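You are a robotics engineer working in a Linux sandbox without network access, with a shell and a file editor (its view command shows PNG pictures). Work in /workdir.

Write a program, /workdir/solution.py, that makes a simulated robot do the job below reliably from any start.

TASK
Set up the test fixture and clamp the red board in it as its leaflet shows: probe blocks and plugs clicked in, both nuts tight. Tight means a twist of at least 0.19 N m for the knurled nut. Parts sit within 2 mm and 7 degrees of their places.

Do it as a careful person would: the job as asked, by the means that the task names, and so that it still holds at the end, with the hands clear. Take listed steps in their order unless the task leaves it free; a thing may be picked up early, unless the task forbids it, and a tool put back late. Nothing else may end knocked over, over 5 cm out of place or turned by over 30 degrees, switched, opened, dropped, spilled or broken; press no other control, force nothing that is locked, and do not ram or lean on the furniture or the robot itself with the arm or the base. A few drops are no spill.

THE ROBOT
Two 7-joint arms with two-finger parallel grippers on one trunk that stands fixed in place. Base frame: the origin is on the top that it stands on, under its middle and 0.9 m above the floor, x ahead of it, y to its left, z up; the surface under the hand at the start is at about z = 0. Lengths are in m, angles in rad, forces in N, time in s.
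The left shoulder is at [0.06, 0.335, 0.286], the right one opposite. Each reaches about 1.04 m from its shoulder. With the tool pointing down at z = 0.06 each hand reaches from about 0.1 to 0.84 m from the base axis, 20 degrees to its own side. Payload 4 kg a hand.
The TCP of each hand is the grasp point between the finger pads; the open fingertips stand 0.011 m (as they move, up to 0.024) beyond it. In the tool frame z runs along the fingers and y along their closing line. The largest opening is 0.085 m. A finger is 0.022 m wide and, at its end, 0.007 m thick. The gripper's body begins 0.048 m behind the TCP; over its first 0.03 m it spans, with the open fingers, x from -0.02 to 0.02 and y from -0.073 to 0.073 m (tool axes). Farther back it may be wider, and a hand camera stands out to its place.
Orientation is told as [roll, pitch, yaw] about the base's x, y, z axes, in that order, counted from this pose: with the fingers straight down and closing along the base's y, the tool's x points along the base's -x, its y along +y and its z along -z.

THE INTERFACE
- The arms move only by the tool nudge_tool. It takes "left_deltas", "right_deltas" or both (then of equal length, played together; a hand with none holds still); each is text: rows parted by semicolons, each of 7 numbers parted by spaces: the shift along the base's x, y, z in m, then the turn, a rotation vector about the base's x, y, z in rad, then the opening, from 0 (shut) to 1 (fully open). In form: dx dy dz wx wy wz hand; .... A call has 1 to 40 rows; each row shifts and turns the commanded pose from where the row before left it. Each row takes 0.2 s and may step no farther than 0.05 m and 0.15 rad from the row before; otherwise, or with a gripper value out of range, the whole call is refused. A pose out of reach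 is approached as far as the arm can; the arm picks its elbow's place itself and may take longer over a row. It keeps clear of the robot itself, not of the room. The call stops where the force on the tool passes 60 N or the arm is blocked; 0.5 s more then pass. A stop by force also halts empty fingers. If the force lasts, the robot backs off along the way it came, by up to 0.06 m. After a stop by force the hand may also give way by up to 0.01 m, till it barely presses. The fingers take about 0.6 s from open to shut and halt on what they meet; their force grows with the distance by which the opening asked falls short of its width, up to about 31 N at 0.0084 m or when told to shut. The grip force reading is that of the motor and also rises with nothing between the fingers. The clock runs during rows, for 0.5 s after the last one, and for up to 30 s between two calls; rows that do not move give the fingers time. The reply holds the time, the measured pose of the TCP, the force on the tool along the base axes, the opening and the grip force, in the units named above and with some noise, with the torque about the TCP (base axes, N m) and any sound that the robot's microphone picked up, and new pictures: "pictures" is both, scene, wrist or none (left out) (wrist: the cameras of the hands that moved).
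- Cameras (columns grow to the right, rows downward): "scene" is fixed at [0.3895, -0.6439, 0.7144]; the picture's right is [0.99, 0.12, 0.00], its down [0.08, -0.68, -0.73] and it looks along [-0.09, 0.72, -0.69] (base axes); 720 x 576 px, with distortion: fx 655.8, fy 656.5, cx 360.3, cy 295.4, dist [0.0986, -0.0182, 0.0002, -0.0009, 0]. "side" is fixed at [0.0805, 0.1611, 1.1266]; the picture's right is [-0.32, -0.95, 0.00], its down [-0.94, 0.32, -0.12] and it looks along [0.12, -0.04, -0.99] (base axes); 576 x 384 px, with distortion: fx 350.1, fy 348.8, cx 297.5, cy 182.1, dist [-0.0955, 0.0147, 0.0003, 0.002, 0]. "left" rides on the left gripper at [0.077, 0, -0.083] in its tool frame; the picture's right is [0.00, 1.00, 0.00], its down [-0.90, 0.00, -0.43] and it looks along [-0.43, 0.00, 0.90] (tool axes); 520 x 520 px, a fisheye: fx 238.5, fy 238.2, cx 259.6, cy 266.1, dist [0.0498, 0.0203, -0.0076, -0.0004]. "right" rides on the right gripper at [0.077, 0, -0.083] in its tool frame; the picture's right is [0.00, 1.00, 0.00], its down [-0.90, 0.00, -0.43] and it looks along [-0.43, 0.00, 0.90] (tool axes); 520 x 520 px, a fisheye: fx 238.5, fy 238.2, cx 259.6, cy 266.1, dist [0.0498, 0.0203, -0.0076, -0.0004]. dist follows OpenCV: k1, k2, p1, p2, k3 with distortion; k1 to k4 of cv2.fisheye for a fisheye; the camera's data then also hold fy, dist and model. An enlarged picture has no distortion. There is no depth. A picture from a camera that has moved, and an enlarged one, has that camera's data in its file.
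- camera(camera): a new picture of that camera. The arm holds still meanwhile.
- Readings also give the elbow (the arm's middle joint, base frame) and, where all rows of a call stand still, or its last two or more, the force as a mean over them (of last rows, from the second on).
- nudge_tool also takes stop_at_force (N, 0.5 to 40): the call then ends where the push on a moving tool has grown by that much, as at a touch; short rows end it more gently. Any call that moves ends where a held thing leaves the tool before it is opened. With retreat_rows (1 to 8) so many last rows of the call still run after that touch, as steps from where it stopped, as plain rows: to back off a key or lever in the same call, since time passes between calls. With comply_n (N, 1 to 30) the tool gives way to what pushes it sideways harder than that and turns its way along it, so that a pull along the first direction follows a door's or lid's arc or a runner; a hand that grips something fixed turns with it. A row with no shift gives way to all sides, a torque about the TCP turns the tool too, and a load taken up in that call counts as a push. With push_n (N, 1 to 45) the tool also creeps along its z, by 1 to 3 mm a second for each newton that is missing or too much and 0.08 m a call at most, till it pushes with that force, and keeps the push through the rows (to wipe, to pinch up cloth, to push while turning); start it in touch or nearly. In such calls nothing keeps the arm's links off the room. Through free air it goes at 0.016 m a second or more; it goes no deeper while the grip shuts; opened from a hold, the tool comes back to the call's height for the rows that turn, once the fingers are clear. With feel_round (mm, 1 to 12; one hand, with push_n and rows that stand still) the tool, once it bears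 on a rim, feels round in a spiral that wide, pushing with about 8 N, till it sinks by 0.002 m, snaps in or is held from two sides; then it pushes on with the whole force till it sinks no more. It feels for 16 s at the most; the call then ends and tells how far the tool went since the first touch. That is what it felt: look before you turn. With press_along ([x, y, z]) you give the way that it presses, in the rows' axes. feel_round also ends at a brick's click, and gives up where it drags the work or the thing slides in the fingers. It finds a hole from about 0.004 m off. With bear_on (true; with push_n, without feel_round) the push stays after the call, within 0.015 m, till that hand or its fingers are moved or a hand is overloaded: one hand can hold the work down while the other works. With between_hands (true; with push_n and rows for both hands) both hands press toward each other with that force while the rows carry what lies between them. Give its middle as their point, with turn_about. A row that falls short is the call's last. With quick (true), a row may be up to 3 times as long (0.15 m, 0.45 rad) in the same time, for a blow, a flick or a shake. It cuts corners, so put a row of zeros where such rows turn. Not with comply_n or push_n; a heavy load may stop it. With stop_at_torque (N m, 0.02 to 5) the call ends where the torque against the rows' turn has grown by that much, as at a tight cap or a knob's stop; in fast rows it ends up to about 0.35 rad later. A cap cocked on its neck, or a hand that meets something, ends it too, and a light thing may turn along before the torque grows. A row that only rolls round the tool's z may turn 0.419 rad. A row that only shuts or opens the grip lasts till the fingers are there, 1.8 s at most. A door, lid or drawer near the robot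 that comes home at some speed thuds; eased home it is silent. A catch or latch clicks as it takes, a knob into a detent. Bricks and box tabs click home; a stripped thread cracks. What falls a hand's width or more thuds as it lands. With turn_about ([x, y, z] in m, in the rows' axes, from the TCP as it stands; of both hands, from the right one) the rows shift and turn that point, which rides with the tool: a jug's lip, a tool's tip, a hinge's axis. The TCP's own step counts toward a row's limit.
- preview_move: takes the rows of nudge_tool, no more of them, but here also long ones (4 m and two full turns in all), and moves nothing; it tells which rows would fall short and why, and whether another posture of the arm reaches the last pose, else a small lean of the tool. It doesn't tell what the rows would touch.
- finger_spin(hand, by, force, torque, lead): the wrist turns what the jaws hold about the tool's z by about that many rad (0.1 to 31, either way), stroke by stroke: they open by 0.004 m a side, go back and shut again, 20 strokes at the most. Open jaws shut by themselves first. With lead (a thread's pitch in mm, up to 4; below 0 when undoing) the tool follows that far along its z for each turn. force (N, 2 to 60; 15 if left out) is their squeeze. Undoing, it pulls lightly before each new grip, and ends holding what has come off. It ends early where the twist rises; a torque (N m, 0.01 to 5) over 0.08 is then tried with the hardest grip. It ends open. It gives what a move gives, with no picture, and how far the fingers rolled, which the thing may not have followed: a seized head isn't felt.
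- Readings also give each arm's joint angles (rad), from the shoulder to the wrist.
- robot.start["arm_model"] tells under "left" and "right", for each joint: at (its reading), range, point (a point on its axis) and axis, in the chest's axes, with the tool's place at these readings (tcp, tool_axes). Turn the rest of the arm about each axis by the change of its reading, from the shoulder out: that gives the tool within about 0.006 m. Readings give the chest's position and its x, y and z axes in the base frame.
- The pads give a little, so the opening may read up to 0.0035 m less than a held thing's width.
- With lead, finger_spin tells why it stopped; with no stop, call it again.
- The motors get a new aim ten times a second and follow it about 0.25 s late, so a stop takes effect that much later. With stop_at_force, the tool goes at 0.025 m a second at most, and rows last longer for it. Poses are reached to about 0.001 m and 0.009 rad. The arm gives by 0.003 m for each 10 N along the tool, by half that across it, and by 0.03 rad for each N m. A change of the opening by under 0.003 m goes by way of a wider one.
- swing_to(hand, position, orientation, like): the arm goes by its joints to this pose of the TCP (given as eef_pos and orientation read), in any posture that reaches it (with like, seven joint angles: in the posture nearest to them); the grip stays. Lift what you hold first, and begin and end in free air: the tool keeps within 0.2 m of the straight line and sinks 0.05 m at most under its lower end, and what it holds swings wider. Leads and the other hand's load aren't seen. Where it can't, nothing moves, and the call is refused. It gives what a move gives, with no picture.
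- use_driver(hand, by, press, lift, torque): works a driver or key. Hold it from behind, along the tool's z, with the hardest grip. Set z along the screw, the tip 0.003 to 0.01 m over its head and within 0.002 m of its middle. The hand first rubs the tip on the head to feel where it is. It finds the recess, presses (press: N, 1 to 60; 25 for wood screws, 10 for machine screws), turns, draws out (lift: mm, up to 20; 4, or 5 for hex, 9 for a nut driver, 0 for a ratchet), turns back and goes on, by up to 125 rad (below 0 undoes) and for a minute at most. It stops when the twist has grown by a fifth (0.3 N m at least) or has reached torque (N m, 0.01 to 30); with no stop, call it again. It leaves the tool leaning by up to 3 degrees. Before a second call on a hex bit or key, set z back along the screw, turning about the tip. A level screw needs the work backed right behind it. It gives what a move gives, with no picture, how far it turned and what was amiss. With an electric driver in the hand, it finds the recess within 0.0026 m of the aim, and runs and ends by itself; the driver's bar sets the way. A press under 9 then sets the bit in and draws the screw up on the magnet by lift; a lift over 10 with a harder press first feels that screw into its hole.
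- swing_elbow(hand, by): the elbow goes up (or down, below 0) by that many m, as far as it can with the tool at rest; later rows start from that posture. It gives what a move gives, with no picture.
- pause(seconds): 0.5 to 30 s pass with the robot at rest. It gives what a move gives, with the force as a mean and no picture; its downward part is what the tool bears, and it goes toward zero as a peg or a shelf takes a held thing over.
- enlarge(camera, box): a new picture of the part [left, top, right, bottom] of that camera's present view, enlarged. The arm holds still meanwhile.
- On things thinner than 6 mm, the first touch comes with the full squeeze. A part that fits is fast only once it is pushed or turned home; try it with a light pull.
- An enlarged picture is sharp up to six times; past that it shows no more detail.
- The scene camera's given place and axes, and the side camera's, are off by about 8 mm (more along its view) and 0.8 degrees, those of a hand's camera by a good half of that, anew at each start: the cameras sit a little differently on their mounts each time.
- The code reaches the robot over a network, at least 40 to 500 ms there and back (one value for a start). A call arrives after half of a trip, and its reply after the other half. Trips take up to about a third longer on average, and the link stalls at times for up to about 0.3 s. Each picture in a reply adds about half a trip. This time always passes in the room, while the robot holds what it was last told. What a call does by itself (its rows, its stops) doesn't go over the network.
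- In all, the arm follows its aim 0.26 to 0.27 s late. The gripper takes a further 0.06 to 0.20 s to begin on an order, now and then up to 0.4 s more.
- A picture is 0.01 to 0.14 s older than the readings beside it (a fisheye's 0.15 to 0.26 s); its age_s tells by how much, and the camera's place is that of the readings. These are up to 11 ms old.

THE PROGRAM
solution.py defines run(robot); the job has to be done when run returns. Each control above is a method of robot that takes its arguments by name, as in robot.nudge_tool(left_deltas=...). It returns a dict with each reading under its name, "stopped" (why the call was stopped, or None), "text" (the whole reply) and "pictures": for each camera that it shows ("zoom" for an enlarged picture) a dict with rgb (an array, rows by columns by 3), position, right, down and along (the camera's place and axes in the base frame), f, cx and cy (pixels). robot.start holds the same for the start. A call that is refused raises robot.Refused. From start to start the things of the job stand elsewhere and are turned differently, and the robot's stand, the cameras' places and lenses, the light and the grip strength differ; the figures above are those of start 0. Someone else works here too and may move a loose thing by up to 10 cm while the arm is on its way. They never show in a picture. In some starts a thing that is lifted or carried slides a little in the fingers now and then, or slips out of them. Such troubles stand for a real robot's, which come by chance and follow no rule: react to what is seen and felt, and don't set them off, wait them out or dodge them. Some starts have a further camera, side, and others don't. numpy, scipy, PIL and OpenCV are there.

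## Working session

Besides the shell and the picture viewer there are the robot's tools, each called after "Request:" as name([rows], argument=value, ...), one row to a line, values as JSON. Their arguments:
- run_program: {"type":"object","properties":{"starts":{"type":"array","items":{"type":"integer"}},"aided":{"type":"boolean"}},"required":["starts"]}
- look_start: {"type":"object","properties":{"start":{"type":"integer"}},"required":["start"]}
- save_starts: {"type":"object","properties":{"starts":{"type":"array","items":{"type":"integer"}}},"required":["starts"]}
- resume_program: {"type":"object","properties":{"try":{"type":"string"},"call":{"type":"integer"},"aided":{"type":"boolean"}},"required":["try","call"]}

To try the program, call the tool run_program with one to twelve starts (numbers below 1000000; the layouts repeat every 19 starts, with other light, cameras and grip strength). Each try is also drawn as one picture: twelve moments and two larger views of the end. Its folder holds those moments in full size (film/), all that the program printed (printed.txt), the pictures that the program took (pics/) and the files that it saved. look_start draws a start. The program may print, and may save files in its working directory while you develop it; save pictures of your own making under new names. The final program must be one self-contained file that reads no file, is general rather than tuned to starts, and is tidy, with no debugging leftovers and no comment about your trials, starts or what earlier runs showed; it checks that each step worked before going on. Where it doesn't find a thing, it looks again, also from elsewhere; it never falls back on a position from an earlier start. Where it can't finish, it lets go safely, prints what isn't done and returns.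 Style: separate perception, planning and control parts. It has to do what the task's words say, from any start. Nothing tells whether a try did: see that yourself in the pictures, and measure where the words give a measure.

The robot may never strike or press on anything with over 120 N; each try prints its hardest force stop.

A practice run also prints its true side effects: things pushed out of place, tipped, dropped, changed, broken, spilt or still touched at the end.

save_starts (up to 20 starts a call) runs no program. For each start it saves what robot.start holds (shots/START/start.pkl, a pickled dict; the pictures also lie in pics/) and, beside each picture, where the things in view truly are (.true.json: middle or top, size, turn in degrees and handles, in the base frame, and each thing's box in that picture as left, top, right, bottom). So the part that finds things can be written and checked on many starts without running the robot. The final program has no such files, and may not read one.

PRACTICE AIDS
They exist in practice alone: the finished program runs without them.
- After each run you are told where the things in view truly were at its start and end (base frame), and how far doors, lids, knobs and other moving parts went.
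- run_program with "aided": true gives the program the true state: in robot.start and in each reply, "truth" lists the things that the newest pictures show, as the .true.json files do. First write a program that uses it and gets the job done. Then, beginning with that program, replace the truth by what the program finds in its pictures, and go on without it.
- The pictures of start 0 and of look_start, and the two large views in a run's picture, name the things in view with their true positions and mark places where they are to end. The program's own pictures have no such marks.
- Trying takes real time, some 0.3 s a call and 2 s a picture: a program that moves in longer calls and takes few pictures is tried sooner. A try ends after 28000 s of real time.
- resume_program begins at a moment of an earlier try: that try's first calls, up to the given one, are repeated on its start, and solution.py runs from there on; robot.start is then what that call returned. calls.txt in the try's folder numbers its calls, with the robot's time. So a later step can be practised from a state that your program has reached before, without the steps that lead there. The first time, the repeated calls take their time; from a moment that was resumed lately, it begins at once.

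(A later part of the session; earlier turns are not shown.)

```bash
cd /workdir && cat src/e_plan.py
```

```text
# ======================================================================================================================
# Planning: the arm's reach, room for the hand, grips and routes
# ======================================================================================================================

UPPER_ARM, FOREARM, HAND = 0.4208, 0.3143, 0.3095
FULL_OPENING, HALF_PAD = 0.085, 0.011
PLAY_TO_TAKE, PLAY_TO_LEAVE = 9 * MM, 5 * MM
HOVER, STANDOFF, LOOKOUT = 0.05, 0.012, 0.3
ROW_SHIFT, ROW_TURN = 0.04, 0.13
TOOL_DOWN = np.diag([1.0, -1.0, -1.0])
CAMERA = frame([0.077, 0, -0.083], turn(-0.4462 * Y) @ turn(Z * np.pi / 2))
BENCH = Shape(boxes=[(0, 0, -500, 0, 5000, 5000)], pitch=5000)
# The part of the bench that is surveyed, about the fixture's y.  The room beyond it is taken to be occupied.
WORK_AREA = np.array([(-0.07, -0.48, 0), (0.66, 0.48, 0)])
BEYOND = Shape(boxes=[(700, 900 * a, 0, 400, 1000, 600) for a in SIDES] + [(1000, 0, 0, 400, 440, 2400)], pitch=5000)
MAST = Shape(rounds=[(0, 0, 0, 110, 72), (-30, 0, 0, 800, 45)], pitch=50)
OWN_BASE, OTHER_BASE = (Shape(rounds=[(0, 0, 0, 220, 48), (0, 0, 220, top, 62)], pitch=50) for top in (340, 450))
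LINKS = [Shape(rounds=[(0, 0, -50, length / MM + 50, 55)], pitch=50) for length in (UPPER_ARM, FOREARM, HAND)]
HAND_BULK = Shape(rounds=[(0, 0, -170, 25, 105)], pitch=50)


def fingertip(width):
    """How far the fingertips stand beyond the TCP at this opening."""
    return np.sqrt(0.0575 ** 2 - (width / 2 - 0.0055) ** 2) - 0.033


def fingers(width):
    """The pieces of the gripper that stand in its own camera's view, in the tool's frame."""
    half, tip = width / 2 / MM, fingertip(width) / MM
    return Shape(boxes=[(0, 0, -100, -48, 42, 150)]
                 + [(0, a * (half + 6.5), tip - 43, tip, 22.5, 13.5) for a in SIDES]
                 + [(0, a * (half + 20), -70, tip - 37, 40, 39) for a in SIDES], pitch=50)


OPEN_FINGERS = fingers(FULL_OPENING)


def hand_balls(width, held=None):
    """Balls that fill the hand and what it holds, in the tool's frame: rows of x, y, z, radius and the wanted margin."""
    half, tip = width / 2 / MM, fingertip(width) / MM
    balls = [(0, 0, -68, 22, 12), (-38, 0, -97, 19, 15), (52, 0, -100, 19, 15), (83, 0, -97, 22, 15)]
    balls += [(0, 0, z, 40, 18) for z in (-125, -165, -205)] + [(0, 0, z, 53, 20) for z in (-260, -310)]
    for a in SIDES:
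        balls += [(x, a * (half + 3.5), tip - back, 3.5, 1.5) for x in (-7.5, 0, 7.5) for back in (3.5, 10)]
        balls += [(x, a * (half + 6.5), tip - back, 6.5, 3) for x in (-5, 5) for back in (12, 20, 28, 36)]
        balls += [(x, a * (half + 18), tip - 50, 13, 5) for x in (-4, 4)]
        balls += [(0, a * (half / 2 + 35), -52, 18, 10), (0, a * 48, -77, 21, 12), (60, a * 26, -150, 23, 15)]
    balls = np.array(balls) * MM
    if held is None:
        return balls
    shape, in_hand = held
    points = apply(in_hand, shape.points[::max(1, len(shape.points) // 40)])
    return np.vstack([balls, np.c_[points, np.tile([0, 0.015], (len(points), 1))]])


def carried(poses, points):
    """The points of the tool's frame at each of the poses."""
    return points @ poses[:, :3, :3].transpose(0, 2, 1) + poses[:, None, :3, 3]


def room(solids, centres, radii, margins):
    """The least clearance of each set of balls from the solids, as a share of the wanted margin."""
    clearance = np.full(centres.shape[:-1], np.inf)
    for shape, pose in solids:
        near = np.linalg.norm(centres - apply(pose, shape.middle), axis=-1) < shape.reach + radii + 3 * margins
        if near.any():
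            distance = shape.distance(apply(inverse(pose), centres[near])) - np.broadcast_to(radii, near.shape)[near]
            clearance[near] = np.minimum(clearance[near], distance)
    return (clearance / margins).min(-1)


class Arm:
    """An arm with its elbow up.  Its state is its wrist's pan, radius and height, and the tool's lean (two) and spin."""

    # The hard and the comfortable range of the upper arm's lift, the elbow's bend and the wrist's twist, bend and roll.
    LIMITS = np.array([(0.04, 0.25, 1.6, 2.0), (0.22, 0.55, 2.3, 2.48), (-2.0, -1.3, 1.3, 2.0), (0.12, 0.4, 1.75, 1.98),
                       (-2.9, -2.5, 2.5, 2.9)]).T

    def __init__(self, shoulder):
        self.shoulder = shoulder

    def joints(self, poses):
        """The pan, and the five angles that LIMITS lists, for each of the poses."""
        wrist = poses[:, :3, 3] - HAND * poses[:, :3, 2] - self.shoulder
        pan = heading(wrist)
        bend = np.arccos(np.clip(((wrist ** 2).sum(1) - UPPER_ARM ** 2 - FOREARM ** 2) / (2 * UPPER_ARM * FOREARM), -1, 1))
        lift = (np.arctan2(np.hypot(wrist[:, 0], wrist[:, 1]), wrist[:, 2])
                - np.arctan2(FOREARM * np.sin(bend), UPPER_ARM + FOREARM * np.cos(bend)))
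        tool = Rotation.from_euler("ZY", np.c_[pan, lift + bend]).inv().as_matrix() @ poses[:, :3, :3]
        return pan, np.c_[lift, bend, heading(tool[:, :, 2]), np.arccos(np.clip(tool[:, 2, 2], -1, 1)),
                          np.arctan2(-tool[:, 2, 1], tool[:, 2, 0])]

    def strain(self, poses):
        """How far the joints leave their comfortable range: 1 is the hard limit."""
        angles = self.joints(poses)[1]
        lowest, low, high, highest = self.LIMITS
        return np.maximum((low - angles) / (low - lowest), (angles - high) / (highest - high)).clip(0).max(1)

    def elbows(self, poses):
        pan, angles = self.joints(poses)
        lift = angles[:, 0]
        return self.shoulder + UPPER_ARM * np.c_[np.sin(lift) * np.cos(pan), np.sin(lift) * np.sin(pan), np.cos(lift)]

    def solids(self, pose, elbow=None):
        """This arm as an obstacle to the other one."""
        elbow = self.elbows(pose[None])[0] if elbow is None else elbow
        points = [self.shoulder, elbow, apply(pose, -HAND * Z), pose[:3, 3]]
        return [(HAND_BULK, pose)] + [(link, frame(a, turn_onto(Z, unit(b - a))))
                                      for link, a, b in zip(LINKS, points, points[1:])]

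    def room(self, poses, balls, solids):
        elbows, wrists = self.elbows(poses)[:, None], carried(poses, -HAND * Z[None])
        shares = np.array([0.25, 0.5, 0.75])[:, None]
        links = np.hstack([elbows + shares * 0.7 * (self.shoulder - elbows), elbows, elbows + shares * (wrists - elbows)])
        sizes = np.vstack([balls[:, 3:], np.tile([0.055, 0.05], (links.shape[1], 1))])
        return room(solids, np.hstack([carried(poses, balls[:, :3]), links]), *sizes.T)

    def cost(self, poses, balls, solids):
        """The cost of standing at each of the poses: infinite where the arm cannot or the hand has no room."""
        strain = self.strain(poses)
        cost = np.where(strain < 1, strain ** 2, np.inf)
        if (strain < 1).any():
            free = self.room(poses[strain < 1], balls, solids)
            cost[strain < 1] += np.where(free > 0.15, 2 * (1 - free).clip(0) ** 2, np.inf)
        return cost

    def state(self, pose):
        wrist = apply(pose, -HAND * Z) - self.shoulder
        rotation = turn(-heading(wrist) * Z) @ pose[:3, :3]
        lean = turn_onto(-Z, rotation[:, 2])
        return np.r_[heading(wrist), np.hypot(*wrist[:2]), wrist[2], turn_vector(lean)[:2], heading(lean.T @ rotation[:, 0])]

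    def poses(self, states):
        pan, radius, height, lean_x, lean_y, spin = states.T
        poses = np.tile(np.eye(4), (len(states), 1, 1))
        poses[:, :3, :3] = (Rotation.from_rotvec(np.outer(pan, Z)) * Rotation.from_rotvec(np.c_[lean_x, lean_y, 0 * pan])
                            * Rotation.from_rotvec(np.outer(spin, Z))).as_matrix() @ TOOL_DOWN
        poses[:, :3, 3] = self.shoulder + np.c_[radius * np.cos(pan), radius * np.sin(pan), height] + HAND * poses[:, :3, 2]
        return poses

    def aloft(self, pans, radii, spins):
        """Poses with the tool pointing down, high enough to clear all that stands on the bench."""
        return self.poses(np.array([(pan, radius, LOOKOUT + HAND - self.shoulder[2], 0, 0, spin)
                                    for pan, radius, spin in itertools.product(pans, radii, spins)]))

    def path(self, stops):
        """Poses one row apart through the states.  The upper arm leans no less on the way than at its ends."""
        stops = np.array(stops)
        states = np.vstack([np.linspace(a, b, 25) for a, b in zip(stops, stops[1:])])
        lift = min(self.LIMITS[1, 0], *self.joints(self.poses(stops[[0, -1]]))[1][:, 0])
        farthest = max(0.715, *np.hypot(*stops[[0, -1], 1:3].T))
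        rise = states[:, 2] - UPPER_ARM * np.cos(lift)
        states[:, 1] = np.clip(states[:, 1], UPPER_ARM * np.sin(lift) + np.sqrt((FOREARM ** 2 - rise ** 2).clip(0)),
                               np.sqrt(farthest ** 2 - states[:, 2] ** 2))
        poses = self.poses(states)
        shifts = np.linalg.norm(np.diff(poses[:, :3, 3], axis=0), axis=1)
        turns = Rotation.from_matrix(poses[1:, :3, :3] @ poses[:-1, :3, :3].transpose(0, 2, 1)).magnitude()
        rows = np.r_[0, np.cumsum(np.maximum(shifts / ROW_SHIFT, turns / ROW_TURN) + 1e-9)]
        marks = np.linspace(0, rows[-1], int(rows[-1]) + 2)[1:]
        return self.poses(np.array([np.interp(marks, rows, column) for column in states.T]).T)

    def route(self, start, goal, balls, solids):
        """The cheapest way up, across and down from the start to the goal, or None."""
        best, least = None, np.inf
        balls = np.c_[balls[:, :4], balls[:, 4].clip(0.025)]
        tight = self.room(np.array([start, goal]), balls, solids)
        for height, detour in itertools.product((0, 0.1, 0.135, 0.17, 0.21, 0.27, 0.34), (False, True)):
            up, down = (self.state(shifted(pose, Z * max(0.025 * (1 - min(free, 1)), height - pose[2, 3])))
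                        for pose, free in zip((start, goal), tight))
            across = [np.r_[up[0], 0.42, up[2:]], np.r_[down[0], 0.42, down[2:]]] if detour else []
            poses = self.path([self.state(start), up, *across, down, self.state(goal)])
            between = (poses + np.vstack([start[None], poses[:-1]])) / 2
            free = self.room(np.vstack([poses, between]), balls, solids)
            cost = 0.03 * len(poses) + 3 * ((1 - free).clip(0) ** 2).sum() + (self.strain(poses) ** 2).mean()
            if free.min() >= min(0.3, *tight) - 0.05 and cost < least:
                best, least = poses, cost
        return best


def equals(kind, pose):
    """The poses in which a part of this kind lies as it does in the given one."""
    return np.array([pose @ frame(rotation=turn(Z * 2 * np.pi * k / kind.yaws)) for k in range(kind.yaws)])


@dataclass
class Grip:
    """The tool's pose in the part's frame, the width between the pads, the opening before, and how poor the grip is.

    short is how far above its seat the part has to be let go, because the fingers reach so far down on it.
    """
    tool: np.ndarray
    width: float
    opening: float
    cost: float
    short: float


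def faces(kind, up, endwise):
    """The ways to close on a part: the closing line, the thickness, points of the face that the pads meet, and a cost."""
    foot, top, length, width = np.array(kind.hold) * MM
    if kind.round:
        ways = [(turn(Z * (heading(up) + k * np.pi / 12)) @ X, width, 0, 0) for k in range(24)]
    else:
        ways = [(a * Y, width, min(length, 16 * MM), 0) for a in SIDES]
        ways += [(a * X, length, min(width, 16 * MM), 0.3) for a in SIDES if kind is not PLATE]
    for closing, thickness, span, cost in ways:
        yield closing, thickness, np.array([u * np.cross(Z, closing) + z * Z for z in np.linspace(foot, top, 9)
                                            for u in np.linspace(-span / 2, span / 2, 7)]), cost
    if endwise:
        for a in SIDES:
            yield a * Z, np.ptp(kind.shape.hull[:, 2]), kind.shape.middle + grid(3 * MM, 1.5 * MM), 0.5


def pad_place(face, across, back, floors, offsets):
    """Where the fingertips cover most of the face and stay above the floors, which are (up, level) pairs.

    Returns the middle of the fingertips' edge and the share of the face that the pads cover.
    """
    tips = face.mean(0) + np.outer(offsets, across)
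    depths = [(tips @ up - HALF_PAD * abs(across @ up) - level) / (back @ up) for up, level in floors]
    tips -= np.outer(np.min(depths, axis=0), back)
    away = face - tips[:, None]
    shares = (np.clip((HALF_PAD - np.abs(away @ across)) / (3 * MM), 0, 1) * np.clip(away @ back / (3 * MM), 0, 1)).mean(1)
    best = np.argmax(shares - 4 * np.abs(offsets))
    return tips[best], shares[best]


def grips(kind, pose, goal, seating, cramped):
    """The grips by which a part can be taken from its pose and be seated, or else be laid down, as in the goal.

    For a cramped place there are also grips with less play, off the middle, and high enough to clear a tray.
    """
    ups = pose[2, :3], goal[2, :3]
    short = 4 * MM if seating and kind in (PIN, POST) and ups[0][2] < 0.7 else 0
    floors = [(up, (kind.shape.hull @ up).min() + 1.2 * MM) for up in ups]
    if seating or ups[0][2] > 0.7:
        floors.append((Z, kind.floor * MM - short))
    centred = seating and kind is NUT
    manners = [(floors, np.zeros(1) if centred else np.arange(-5, 6) * 2 * MM)]
    if cramped:
        manners += [(floors, np.array([a * 6 * MM])) for a in SIDES if not centred]
        manners += [(floors + [(ups[0], (TRAY + 1.5) * MM - pose[2, 3])], manners[0][1])]
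    for closing, thickness, face, cost in faces(kind, ups[0], kind.round and max(abs(up[2]) for up in ups) < 0.3):
        if abs(closing @ ups[0]) > (0.45 if abs(ups[0][2]) > 0.8 else 0.2) or abs(closing @ ups[1]) > 0.2:
            continue
        for lean in [0] if centred else np.radians(np.arange(-63, 64, 9)):
            back = turn(closing * lean) @ unit(ups[1] - (ups[1] @ closing) * closing)
            across, leans = np.cross(back, closing), np.arccos(np.clip([back @ up for up in ups], -1, 1))
            for manner in manners if leans.max() < 1.12 else []:
                tip, share = pad_place(face, across, back, *manner)
                tool = frame(tip + fingertip(thickness) * back, np.array([across, closing, -back]).T)
                flaws = cost + 0.6 * leans[0] ** 2 + 1.2 * leans[1] ** 2 + 2 * (1 - share) ** 2
                if share > 0.2:
                    yield Grip(tool, thickness, thickness + PLAY_TO_TAKE, flaws, short)
                if share > 0.2 and cramped:
                    yield Grip(tool, thickness, thickness + PLAY_TO_LEAVE, flaws + 0.4, short)


@dataclass
class Transfer:
    """How an arm takes a part from where it lies to a goal, which is its seat or else a place on the bench."""
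    arm: Arm
    seating: bool
    grip: Grip
    pick: np.ndarray
    goal: np.ndarray
    cost: float


def stop_cost(arm, poses, width, rise, solids):
    """The cost of coming down from the height rise to each of the poses, with the fingers opened to this width."""
    above = poses.copy()
    above[:, 2, 3] += rise
    strain = arm.strain(above)
    return arm.cost(poses, hand_balls(width), solids) + np.where(strain < 1, 0.5 * strain ** 2, np.inf)


def plan_transfer(arm, choices, kind, pose, goals, solids, seating, failed):
    """The cheapest transfer of a part, by one of the grips, to one of the goals, which differ by their yaw; or None.

    Picks like those that have failed cost more.
    """
    picks = np.array([pose @ grip.tool for grip in choices])
    costs = np.array([grip.cost + sum(other is arm and gap(pick, before)[1] < 0.4 for other, before in failed)
                      for grip, pick in zip(choices, picks)])
    for opening in {grip.opening for grip in choices}:
        same = np.array([grip.opening == opening for grip in choices])
        costs[same] += stop_cost(arm, picks[same], opening, HOVER, solids)
    best, rise = None, max(0.025, kind.entry * MM + STANDOFF)
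    for k in np.argsort(costs):
        if costs[k] >= (best.cost if best else np.inf):
            break
        grip = choices[k]
        places = goals @ shifted(grip.tool, grip.short * Z)
        totals = costs[k] + stop_cost(arm, places, grip.width + PLAY_TO_LEAVE, rise, solids)
        totals += 0.03 * np.abs(arm.joints(places)[1][:, 4] - arm.joints(picks[[k]])[1][0, 4])
        if totals.min() < (best.cost if best else np.inf):
            best = Transfer(arm, seating, grip, picks[k], goals[totals.argmin()], totals.min())
    return best


def viewpoints(arm, target, distance, solids):
    """Tool poses whose camera looks straight at the target from this distance, and their costs."""
    leans = [0 * Z] + [size * turn(Z * k * np.pi / 4) @ X for size in (0.3, 0.6, 0.85) for k in range(8)]
    poses, costs = [], []
    for lean, k in itertools.product(leans, range(12)):
        rotation = turn(lean) @ turn(Z * k * np.pi / 6) @ TOOL_DOWN
        sight = rotation @ CAMERA[:3, 2]
        if sight[2] < -0.6:
            poses.append(frame(target - distance * sight - rotation @ CAMERA[:3, 3], rotation))
            costs.append(0.5 * lean @ lean)
    poses = np.array(poses)
    costs = costs + arm.cost(poses, hand_balls(FULL_OPENING), solids)
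    return poses[np.isfinite(costs)], costs[np.isfinite(costs)]


def sight(pose, places, solids):
    """How well, from 0 to 1, the camera of a hand at this pose sees each of the places."""
    camera = pose @ CAMERA
    eye = camera[:3, 3]
    distances = np.linalg.norm(places - eye, axis=1)
    seen = (places - eye) @ camera[:3, 2] > 0.56 * distances
    for shape, place in [*solids, (OPEN_FINGERS, pose)]:
        back = inverse(place)
        seen &= ~shape.hides(apply(back, places), apply(back, eye), margin=0.01)
    return seen * np.clip((0.64 - distances) / 0.15, 0, 1)


def choose_lookouts(poses, places, solids, times, used):
    """The indices of a few poses that together see each place so many times, from other sides than the used eyes."""
    sights = np.array([sight(pose, places, solids) for pose in poses])
    eyes = (poses @ CAMERA)[:, :3, 3]
    wanted, chosen = np.minimum(times, sights.sum(0)), []
    while len(chosen) < 8:
        fresh = np.ones(len(poses))
        for eye in used:
            fresh *= 1 - 0.5 * np.exp(-(np.linalg.norm(eyes - eye, axis=1) / 0.06) ** 2)
        for k in chosen:
            fresh *= 1 - np.exp(-(np.linalg.norm(eyes - eyes[k], axis=1) / 0.1) ** 2)
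        gains = fresh * (np.minimum(sights, wanted) * (1 + wanted)).mean(1)
        if gains.max() < 0.1:
            break
        chosen.append(gains.argmax())
        wanted = (wanted - sights[chosen[-1]]).clip(0)
    return chosen


class World:
    """What is known of the bench, and the plans that follow from it."""

    def __init__(self, arms, fixture):
        self.arms, self.fixture, self.middle = arms, fixture, frame(fixture[1, 3] * Y)
        self.area = apply(self.middle, WORK_AREA)
        self.parts = leaflet_steps()
        self.furnishings = [(BENCH, frame(0.22 * Z))]
        self.doubts = []

    def seat(self, part):
        return self.fixture @ part.home

    def things(self, but=None):
        """The fixture and the parts as (shape, pose) pairs."""
        return [(FIXTURE, self.fixture)] + [(part.kind.shape, self.seat(part) if part.seated else part.pose)
                                            for part in self.parts if part is not but and part.pose is not None]

    def body(self, arm=None):
        return [(MAST, np.eye(4))] + [(OWN_BASE if each is arm else OTHER_BASE, frame(each.shoulder * [1, 1, 0]))
                                      for each in self.arms]

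    def solids(self, arm, but=None):
        """All that an arm has to keep clear of, except for the other arm's links, which can make way."""
        return [(BENCH, np.eye(4)), (BEYOND, self.middle)] + self.body(arm) + self.furnishings + self.things(but)

    def lost(self):
        return [part for part in self.parts if part.pose is None]

    def lose(self, part, place):
        part.pose, part.place, part.fast, part.seated = None, place, False, False

    def note(self, sightings):
        """Gives each lost part the best sighting of its sort."""
        for sighting in sightings:
            part = next((part for part in self.lost() if part.sort == sighting.sort), None)
            if part and distance_from(self.things(), apply(sighting.pose, part.kind.core)) > 1 * MM:
                part.pose = sighting.pose

    def transfer(self, part, pose, goals, seating, but, busy=None):
        """The cheapest transfer by either arm, or None.  It costs a little to change from the busy arm to the other."""
        for cramped in (False, True):
            choices = list(grips(part.kind, pose, goals[0], seating, cramped))
            plans = [plan_transfer(arm, choices, part.kind, pose, goals, self.solids(arm, but), seating, part.failed_grips)
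                     for arm in self.arms]
            best = min(filter(None, plans), key=lambda plan: plan.cost + 0.25 * (plan.arm is not busy), default=None)
            if best and best.cost < 1:
                break
        return best

    def spots(self, part):
        """A few free places on the bench, well apart and near the fixture, on which to lay a part down."""
        places = Chart((0.16, -0.34), (0.54, 0.3), 0.02).points(0.008).reshape(-1, 3) + self.middle[:3, 3]
        space = distance_from(self.body() + self.furnishings + self.things(part), places) - part.kind.shape.reach
        merits = np.minimum(space, 0.06) - 0.1 * length_of(places - self.fixture[:3, 3]) - (space < 0)
        for _ in range(5):
            best = places[merits.argmax()]
            yield best[:2]
            merits[length_of(places - best) < 0.09] -= 1

    def detour(self, part, busy):
        """The cost of going by way of the bench, and the first transfer for that.

        The part is stood upright there if it can be.  Otherwise it is laid on its side, or just moved to a freer place.
        """
        kind, plans = part.kind, []
        for rest in (np.eye(3), ON_SIDE[0])[:1 + (tilt(part.pose) > 0.8)]:
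            for spot, yaw in itertools.product(self.spots(part), (0, np.pi / 2)[:2 - kind.round]):
                yaws = yaw + np.arange(0, 6.28, np.pi / (12 if kind.round else 1))
                goals = np.array([kind.shape.resting(turn(each * Z) @ rest, *spot) for each in yaws])
                first = self.transfer(part, part.pose, goals, False, part, busy)
                if first:
                    second = self.transfer(part, first.goal, equals(kind, self.seat(part)), True, part)
                    plans.append((first.cost + (second.cost if second else 5), first))
                    if plans[-1][0] < 1.2:
                        break
            if plans:
                break
        return min(plans, key=lambda plan: plan[0], default=(np.inf, None))

    def plan(self, part, busy):
        """The next transfer of a part, or None.  Of two like parts, each gets the seat that suits it better."""
        def direct(target, source):
            return self.transfer(target, source.pose, equals(target.kind, self.seat(target)), True, source, busy)

        def cost(plan):
            return plan.cost if plan else 10

        best = direct(part, part)
        for twin in self.parts:
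            if twin is not part and twin.sort == part.sort and twin.pose is not None and not twin.seated and not part.fast:
                swapped = direct(part, twin)
                if cost(swapped) + cost(direct(twin, part)) < cost(best) + cost(direct(twin, twin)) - 0.3:
                    best, part.pose, twin.pose = swapped, twin.pose, part.pose
        if cost(best) > 3:
            total, detour = self.detour(part, busy)
            if total + 1 < (best.cost if best else np.inf):
                return detour
        return best
```

```bash
cd /workdir && cat src/d_find.py src/d_search.py
```

```text
# ======================================================================================================================
# Perception: measuring the fixture and the parts
# ======================================================================================================================

LIKELY, SURE = 0.27, 0.5


class Chart:
    """A grid of places on the bench between two corners: its rows follow x and its columns y."""

    def __init__(self, low, high, pitch):
        self.low, self.high, self.pitch = np.array(low[:2]), np.array(high[:2]), pitch
        self.shape = tuple(((self.high - self.low) / pitch).astype(int) + 1)

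    def places(self, cells, level=0.0):
        flat = self.low + np.asarray(cells) * self.pitch
        return np.concatenate([flat, np.full_like(flat[..., :1], level)], -1)

    def points(self, level=0.0):
        return self.places(np.moveaxis(np.indices(self.shape), 0, -1), level)

    def raised(self, image, eye, level):
        """An image of the chart as seen from the eye, redrawn for things at this level."""
        scale, foot = eye[2] / (eye[2] - level), (eye[:2] - self.low) / self.pitch
        warp = np.c_[scale * np.eye(2), (1 - scale) * foot[::-1]]
        return cv2.warpAffine(image, warp, self.shape[::-1], flags=cv2.INTER_LINEAR | cv2.WARP_INVERSE_MAP)


def matches(hsv, colour):
    hue, tolerance, *limits = COLOURS[colour]
    within = (hsv[..., 1:] >= limits[::2]) & (hsv[..., 1:] <= limits[1::2])
    return within.all(-1) & (np.abs((hsv[..., 0] - hue + 180) % 360 - 180) <= tolerance)


def spot_fixture(views):
    """The fixture's rough pose, from the colours of its deck and its ledge, and how well they match."""
    chart = Chart((0, -0.7), (0.8, 0.95), 5 * MM)
    patch = Chart((-0.14, -0.14), (0.1401, 0.1401), chart.pitch).points()
    best = Fit(np.eye(4))
    for view in views:
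        points = chart.points(0.03)
        hsv, shown = view.colours(points), view.shows(points)
        deck, ledge = ((matches(hsv, colour) & shown).astype(np.float32) for colour in ("deck", "ledge"))
        for yaw in np.radians(np.arange(0, 360, 6)):
            x, y, _ = np.moveaxis(patch @ turn(yaw * Z), -1, 0)
            on_deck, on_ledge = (abs(x) < 0.107) & (abs(y - 0.018) < 0.058), (abs(x) < 0.11) & (abs(y + 0.063) < 0.022)
            score = (cv2.filter2D(deck, -1, (on_deck - 0.5 * ~on_deck) / on_deck.sum())
                     + cv2.filter2D(ledge, -1, on_ledge / on_ledge.sum())) / 2
            if score.max() > best.score:
                best = Fit(frame(chart.places(np.unravel_index(score.argmax(), score.shape)), turn(yaw * Z)), score.max())
    return best


def around(shape, pose, margin):
    """The corners of a level box that holds the shape with this margin."""
    points = apply(pose, shape.hull)
    return np.array(list(itertools.product(*zip(points.min(0) - margin * (X + Y), points.max(0) + margin * (X + Y)))))


def sought(views, shape, pose, steps, grain, yaws=(0,)):
    """The pose, turned by one of the yaws and shifted by one of the steps, in which the shape matches the views best."""
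    poses = [nudged(shape, pose, np.r_[0, 0, 0, 0, 0, yaw]) for yaw in yaws]
    scores = np.array([slide(views, shape, turned, steps, grain) for turned in poses])
    best, step = np.unravel_index(scores.argmax(), scores.shape)
    return shifted(poses[best], steps[step])


def overhead(wide, tiles, chart):
    """One view, as of a camera that looks straight down on the chart, from the enlarged tiles of a wide picture.

    Each tile has its own exposure, which is matched to that of the wide picture.
    """
    eye, size = wide.eye, chart.shape[::-1]
    total, weights = np.zeros((*chart.shape, 3), np.float32), np.zeros(chart.shape, np.float32)
    corners = np.array([(0.2, 0.2), (0.2, 0.8), (0.8, 0.8), (0.8, 0.2)], np.float32) * len(wide.rgb)
    spots = np.moveaxis(np.mgrid[10:len(wide.rgb):8, 10:len(wide.rgb):8], 0, -1).astype(float)
    ramp = np.minimum(np.arange(len(wide.rgb)), np.arange(len(wide.rgb))[::-1]).clip(0, 25).astype(np.float32)
    for tile in tiles:
        own, seen = tile.sample(tile.rgb, spots) + 1.0, wide.sample(wide.rgb, wide.project(eye + tile.rays(spots))) + 1.0
        bright = (seen.min(-1) >= np.percentile(seen.min(-1), 60)) & (seen.max(-1) > 0.4 * wide.white.max())
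        gain = np.median((seen / own)[bright], axis=0) if bright.any() else np.ones(3)
        cells = (tile.on_level(corners, 0)[:, :2] - chart.low) / chart.pitch
        warp = cv2.getPerspectiveTransform(corners, cells[:, ::-1].astype(np.float32))
        weight = cv2.warpPerspective(np.minimum.outer(ramp, ramp), warp, size)
        total += cv2.warpPerspective(tile.rgb * gain.astype(np.float32), warp, size) * weight[..., None]
        weights += weight
    cy, cx = (eye[:2] - chart.low) / chart.pitch
    picture = {"position": eye, "right": Y, "down": X, "along": -Z, "f": eye[2] / chart.pitch, "cx": cx, "cy": cy,
               "rgb": (total / (weights[..., None] + 1e-6)).clip(0, 255).astype(np.uint8)}
    return View(picture, cover=wide.cover, white=wide.white, filled=weights > 4)


def fit_fixture(views, pose, reach):
    """The fixture's pose on the bench, starting within reach of the given one."""
    if reach > 3 * MM:
        pose = sought(views, FIXTURE, pose, grid(reach, reach / 8), reach / 8)
    return refine(views, FIXTURE, pose, np.array([reach, reach, 0.12 * MM, 0.0005, 0.0005, 2 * reach]), 3 * MM)


def calibrate(groups, fixture):
    """From one group of views of the fixture for each camera: how the cameras sit on their mounts, the fixture's pose,
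    and how many of the views showed it."""
    def unpack(values):
        mounts = [frame(v[:3] * 4 * MM, turn(v[3:] * 0.007)) for v in values[3:].reshape(-1, 6)]
        return mounts, frame(fixture[:3, 3] * [1, 1, 0] + [*values[:2] * 0.02, 0], turn(Z * values[2] * 0.1) @ fixture[:3, :3])

    def misses(values):
        mounts, pose = unpack(values)
        return np.concatenate([values] + [o.moved(o.view.pose @ inverse(o.view.given @ mounts[k]) @ pose) * weight
                                          for k, o, weight in seen])

    values = np.zeros(3 + 6 * len(groups))
    for reach in (20 * MM, 6 * MM):
        (mounts, pose), seen = unpack(values), []
        for k, view in [(k, view) for k, group in enumerate(groups) for view in group]:
            view.pose = view.given @ mounts[k]
            start = sought([view], FIXTURE, pose, grid(reach, reach / 8), reach / 8, np.arange(-2, 3) * reach)
            fit = refine([view], FIXTURE, start, np.array([0.005, 0.005, 0.005, 0.01, 0.01, 0.03]), 4 * MM)
            if fit.score > 0.5 and fit.count > 0.4 * len(FIXTURE.points):
                outline = Outline(view, FIXTURE, fit.pose)
                seen.append((k, outline, view.pixel_size(pose[:3, 3]) / (0.3 * MM) * np.sqrt(6 / len(outline.points))))
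        values = least_squares(misses, values, loss="soft_l1", f_scale=2).x
    return (*unpack(values), len(seen))


def fit_loose(views, kind, pose, reach):
    """The pose of a loose part, starting within reach of the given one.  It is taken to lie flat if that fits as well."""
    shape, spin = kind.shape, 0 if kind.round else 0.1
    start = sought(views, shape, pose, grid(reach, 1 * MM), 1 * MM) if reach else pose
    if kind.large:
        start = refine(views, shape, start, np.array([0.005, 0.005, 0.008, 0.15, 0.15, 0.1]), 8 * MM).pose
    free = refine(views, shape, start, np.array([0.003, 0.003, 0.003, 0.1, 0.1, spin]), 2.5 * MM, pose[:3, :3])
    up = free.pose[2, :3]
    rest = unit(up * [1, 1, 0]) if kind.round and abs(up[2]) < 0.7 else np.sign(up) * (np.abs(up) == np.abs(up).max())
    flat = shape.resting(free.pose[:3, :3] @ turn_onto(rest, up), *apply(free.pose, shape.middle)[:2])
    if gap(flat, free.pose)[0] < 4 * MM:
        flat = refine(views, shape, flat, np.array([0.002, 0.002, 0.001, 0, 0, 0.05 if rest[2] < 0.7 else spin]), 1.5 * MM)
        if flat.score > free.score - 0.08:
            return Fit(shape.resting(flat.pose[:3, :3], *apply(flat.pose, shape.middle)[:2]), flat.score, flat.count)
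    return free


def colour_share(views, kind, colour, pose):
    """How much of a part at this pose has the colour."""
    foot, top, length, width = np.array(kind.hold) * MM
    inside = np.array(list(itertools.product((-0.28, 0, 0.28), repeat=3)))
    points = inside * [0.17, 0.09, 0] if kind is BOARD else kind.core + inside * [length, width, top - foot]
    points = apply(pose, points)
    found = [matches(view.colours(points), colour)[view.shows(points)] for view in views]
    return np.concatenate([[False], *found]).mean()


def placings(views, kind, rotation, seed, grain, count):
    """The (score, pose) pairs, well apart, in which a part with this rotation matches the views best near the seed."""
    pose = frame(seed - rotation @ kind.core, rotation)
    level = apply(pose, kind.shape.hull)[:, 2].min()
    levels = (0, TRAY * MM) if level < 0.02 else (0, level - 3 * MM, level + 3 * MM)
    flat = grid(7 * grain, grain)
    steps = np.vstack([flat + (other - level) * Z for other in levels])
    scores = slide(views[:3], kind.shape, pose, steps, grain) * (1 - 0.1 * (length_of(steps[:, :2]) / (7 * grain)) ** 2)
    for _ in range(count):
        best = scores.argmax()
        yield scores[best], shifted(pose, steps[best])
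        scores[length_of(steps[:, :2] - steps[best, :2]) < 3 * grain] = 0


def recognise(views, kind, colour, seed):
    """The best fit of a part near the seed, in any of the ways in which it can lie.  Its colour counts in its score."""
    grain, spin = (3 * MM, np.pi / 24) if kind.large else (1.6 * MM, np.pi / 10)
    best = Fit(np.eye(4))
    for way in ("standing", "lying", "leaning"):
        if way == "leaning":
            rotations = [pose[:3, :3] @ turn(0.25 * side * axis) for side in SIDES for axis in (X, Y) if best.score > 0.2
                         for pose in (best.pose, best.pose @ frame(rotation=turn(np.pi * Z)))[:1 + (kind.yaws == 1)]]
        else:
            rotations = [turn(yaw * Z) @ rest for rest in (kind.rests if way == "lying" else [np.eye(3)])
                         for yaw in np.arange(0, 6.28 / (kind.yaws if abs(rest[2, 2]) > 0.5 else 1), spin)]
        trials = [trial for rotation in rotations
                  for trial in placings(views, kind, rotation, seed, grain, 3 if len(rotations) < 3 else 1)]
        for score, pose in sorted(trials, key=lambda trial: -trial[0])[:3]:
            share = 0.5 + 0.5 * min(1, colour_share(views, kind, colour, pose) / 0.6)
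            if 1.4 * score * share > max(best.score, LIKELY):
                fit = fit_loose(views, kind, pose, 0)
                best = max(best, Fit(fit.pose, fit.score * share, fit.count), key=lambda f: f.score)
        if best.score > (SURE if way == "standing" else (SURE + LIKELY) / 2):
            break
    return best


def confirm(views, kind, colour, pose):
    """The fit of a part in close views, where it is thought to have this pose.

    It may lie the other way round.  The score is nil if the last view shows that it has gone.
    """
    best = fit_loose(views, kind, pose, 8 * MM)
    if best.score < SURE:
        best = max(best, recognise(views, kind, colour, apply(pose, kind.core)), key=lambda fit: fit.score)
    core, level = apply(best.pose, kind.core), apply(best.pose, kind.shape.hull)[:, 2].min()
    for axis in {BOARD: [Z], PLATE: [], SLEEVE: []}.get(kind, [X, Y]):
        flipped = kind.shape.resting(best.pose[:3, :3] @ turn(np.pi * axis), 0, 0, level)
        other = fit_loose(views, kind, shifted(flipped, (core - apply(flipped, kind.core)) * [1, 1, 0]), 0)
        if other.score > best.score + 0.03:
            best = other
    latest = refine(views[-1:], kind.shape, best.pose, np.array([0.001, 0.001, 0, 0, 0, 0]), 2.5 * MM)
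    if latest.score < LIKELY or COLOURS[colour][2] > 0.2 and colour_share(views[-1:], kind, colour, best.pose) < 0.2:
        best.score = 0.0
    return best


def fit_held(view, kind, pose, tool):
    """The pose of a held part, which is thought to have this one.  It can have shifted or turned between the pads.

    One view cannot tell how far the part has moved along the line of sight, so it is taken to keep its height.
    """
    level = unit(tool[:3, 1] * [1, 1, 0])
    axes = np.array([np.cross(level, Z), level, Z]).T
    freedom = np.array([0.002, 0.001, 0.0001, 0.003, 0.03 if kind.large else 0.008, 0.004])
    near = refine([view], kind.shape, pose, freedom, 2.5 * MM, axes)
    if near.score > SURE:
        return near
    steps = np.arange(-12, 13)[:, None] * MM * axes[:, 0]
    starts = [sought([view], kind.shape, frame(tool[:3, 3], turn(level * swing)) @ shifted(pose, -tool[:3, 3]), steps, 1 * MM)
              for swing in np.arange(-3, 4) * 0.1]
    others = [refine([view], kind.shape, start, freedom, 2.5 * MM, axes) for start in starts]
    return max(near, *others, key=lambda fit: fit.score * min(fit.count, near.count) * (0.8 - 0.5 * gap(fit.pose, pose)[1]
                                                                                        + 0.2 * (fit is near)))


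def fit_seated(views, kind, fixture, seat):
    """The fit of a part that is to be in its seat.  The seat and the fitted pose are in the fixture's frame.

    The part is kept at the seat's height, so that standing too high shows as standing beside it.
    """
    seen = fit_fixture(views, fixture, 2 * MM).pose
    freedom = np.array([0.001, 0.001, 0, 0.003, 0.003, 0 if kind.round else 0.005])
    fit = refine(views, kind.shape, seen @ seat, freedom, 2.5 * MM)
    return Fit(inverse(seen) @ fit.pose, fit.score, fit.count)


# ======================================================================================================================
# Perception: searching the bench
# ======================================================================================================================

def find_furnishings(views, middle, fixture):
    """The things that stand round the fixture, as (shape, pose) pairs."""
    found = [(FIXTURE, fixture)]
    for shape, place, stance, reach in FURNISHINGS:
        start, steps = frame(apply(middle, place), stance), grid(reach, 0.006)
        steps = steps[distance_from(found, apply(start, shape.middle) + steps) > 0.4 * np.ptp(shape.hull, axis=0)[:2].min()]
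        start = sought(views, shape, start, steps, 0.006, np.arange(-9, 10) * 0.05 if shape is not SPOOL else [0])
        fit = refine(views, shape, start, np.array([0.01, 0.01, 0.001, 0.002, 0.01, 0.05]), 0.01)
        if fit.score > LIKELY:
            found.append((shape, fit.pose))
    return found[1:] + [(LEAFLET_STAND, pose) for shape, pose in found if shape is LEAFLET]


# The order of the search: large and plainly coloured things first, so that their details are not taken for parts.
FAMILIES = [[(BOARD, "red")], [(PLATE, "dark")], [(PLUG, "purple")], [(BLOCK, "red")], [(BLOCK, "blue")],
            [(BLOCK, "orange")], [(BLOCK, "yellow"), (NUT, "yellow")], [(SLEEVE, "black")],
            [(PIN, "steel"), (POST, "white")], [(PLUG, "white")]]


def patchiness(mask, blur):
    """How much each place of the mask is the middle of a patch of this size, rather than of a line or a wide field."""
    smooth = cv2.GaussianBlur(mask, (0, 0), blur)
    xx, xy, yy = (cv2.Sobel(smooth, -1, *order, scale=-blur ** 2 / 4) for order in ((2, 0), (1, 1), (0, 2)))
    return (xx + yy - np.hypot(xx - yy, 2 * xy)).clip(0)


@dataclass
class Sighting:
    belief: float
    sort: tuple
    pose: np.ndarray


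class Search:
    """Overhead views of a chart, searched for parts among the known things.  At the doubts none was found before."""

    LEVELS = np.array([6, 12, 18, 24, 30, 37, 44, 52, 62, 75, 90]) * MM

    def __init__(self, views, chart, known, doubts):
        self.views, self.chart = views, Chart(chart.low, chart.high, 3 * chart.pitch)
        self.known, self.doubts = list(known), doubts
        self.layers, points, rough = [], self.chart.points(), self.chart.points()[::3, ::3]
        for view in views:
            view.cover += [(shape, pose) for shape, pose in known if shape is LEAFLET_STAND]
            weight = np.clip((0.72 - np.linalg.norm(rough - view.eye, axis=-1)) / 0.25, 0, 1) * view.shows(rough, 2 * MM)
            weight = cv2.erode(cv2.resize(weight.astype(np.float32), self.chart.shape[::-1]), np.ones((5, 5)))
            grey = cv2.GaussianBlur(np.log(view.rgb.mean(2, dtype=np.float32) + 25), (0, 0), 1.2)
            sharp = np.clip((np.abs(cv2.Laplacian(grey, -1)) - 0.003) / 0.005, 0, 1)
            hsv = view.colours(points)
            bench = cv2.blur(matches(hsv, "pale").astype(np.float32), (21, 21))
            self.layers.append((view.eye, hsv, cv2.blur(sharp, (3, 3))[::3, ::3].copy(), bench, weight))
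            view.cover += known

    def seeds(self, colour, size):
        """The (vote, point) pairs, best first, at which the views agree on a patch of this colour and about this radius.

        Pale things are told from the pale bench by their sharp edges, and the plate's dark handle by the pane round it.
        """
        window = np.ones([2 * int(size / self.chart.pitch) + 1] * 2)
        totals = np.zeros((len(self.LEVELS), *self.chart.shape, 2), np.float32)
        for eye, hsv, sharp, bench, weight in self.layers:
            mask = matches(hsv, colour).astype(np.float32)
            if colour == "pale":
                mask = np.maximum(sharp * cv2.erode(mask, np.ones((3, 3))), mask * (bench < 0.4))
            else:
                mask = cv2.morphologyEx(mask, cv2.MORPH_CLOSE, window[:len(window) // 2, :len(window) // 2])
            patches = patchiness(mask * (weight > 0), 0.75 * size / self.chart.pitch)
            ground = cv2.blur(matches(hsv, "pane").astype(np.float32), (31, 31)) if colour == "dark" else bench
            layer = np.dstack([patches * (0.3 + 0.7 * ground) * weight, weight])
            for total, level in zip(totals, self.LEVELS):
                total += self.chart.raised(layer, eye, level)
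        votes = totals[..., 0] / (totals[..., 1] + 0.5) * (1 - 5 * self.LEVELS[:, None, None])
        best, levels = votes.max(0), self.LEVELS[votes.argmax(0)]
        peaks = zip(*np.nonzero((best >= cv2.dilate(best, window)) & (best > 0.012)))
        return [(best[cell], self.chart.places(cell, levels[cell])) for cell in sorted(peaks, key=lambda cell: -best[cell])]

    def nearest(self, point, radius):
        """The views that show the point best, cut down to its surroundings."""
        views = [view for view in self.views if view.shows(point + 8 * MM * Z + grid(0.01, 0.01)).mean() > 0.6]
        return [view.around(point, radius) for view in sorted(views, key=lambda view: np.linalg.norm(view.eye - point))[:4]]

    def credit(self, fit, kind):
        """How far a fit is believed: less if it is mostly hidden, not upright, sunk in, afloat, or in doubt."""
        core, hull = apply(fit.pose, kind.core), apply(fit.pose, kind.shape.hull)
        support = min(hull[:, 2].min(), distance_from(self.known, hull).min())
        flaws = (0.04 * (tilt(fit.pose) > 0.1) + 0.08 * (support < -3.5 * MM) + 0.2 * (support > 6 * MM)
                 + 0.1 * sum(length_of(core - doubt) < 0.012 for doubt in self.doubts))
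        return (fit.score * min(1, fit.count / len(kind.shape.points)) - flaws) * (distance_from(self.known, core) > 1 * MM)

    def is_free(self, seed):
        return distance_from([thing for thing in self.known if thing[0] not in (LARGE_TRAY, SMALL_TRAY)], seed) > 4 * MM

    def sight(self, family, count):
        """Sightings of a family of look-alikes at the best seeds, until so many are found."""
        kind, colour = family[0]
        size = {BOARD: 0.04, PLATE: 0.018, PLUG: 0.015, BLOCK: 0.012}.get(kind, 0.009)
        seeds = self.seeds("pale" if colour in ("steel", "white") else colour, size)
        likely, sure, least_vote = 0, 0, 0
        for vote, seed in itertools.islice(((vote, seed) for vote, seed in seeds if self.is_free(seed)), 7 + 3 * count):
            if sure >= count or likely >= count and vote < 0.5 * least_vote:
                break
            views = self.nearest(seed, 0.025 + kind.shape.reach)
            fit, sort = max(((recognise(views, *sort, seed), sort) for sort in family), key=lambda pair: pair[0].score)
            belief = self.credit(fit, sort[0])
            if belief > LIKELY:
                yield Sighting(belief, sort, fit.pose)
                likely, sure, least_vote = likely + 1, sure + (belief > SURE), vote
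                self.known += [(sort[0].shape, fit.pose)] * int(belief > (LIKELY + SURE) / 2)

    def find(self, wanted):
        """Sightings of the wanted parts, best first."""
        sightings = []
        for family in FAMILIES:
            count = sum(part.sort in family for part in wanted)
            if count:
                sightings += self.sight(family, count)
        return sorted(sightings, key=lambda sighting: -sighting.belief)
```

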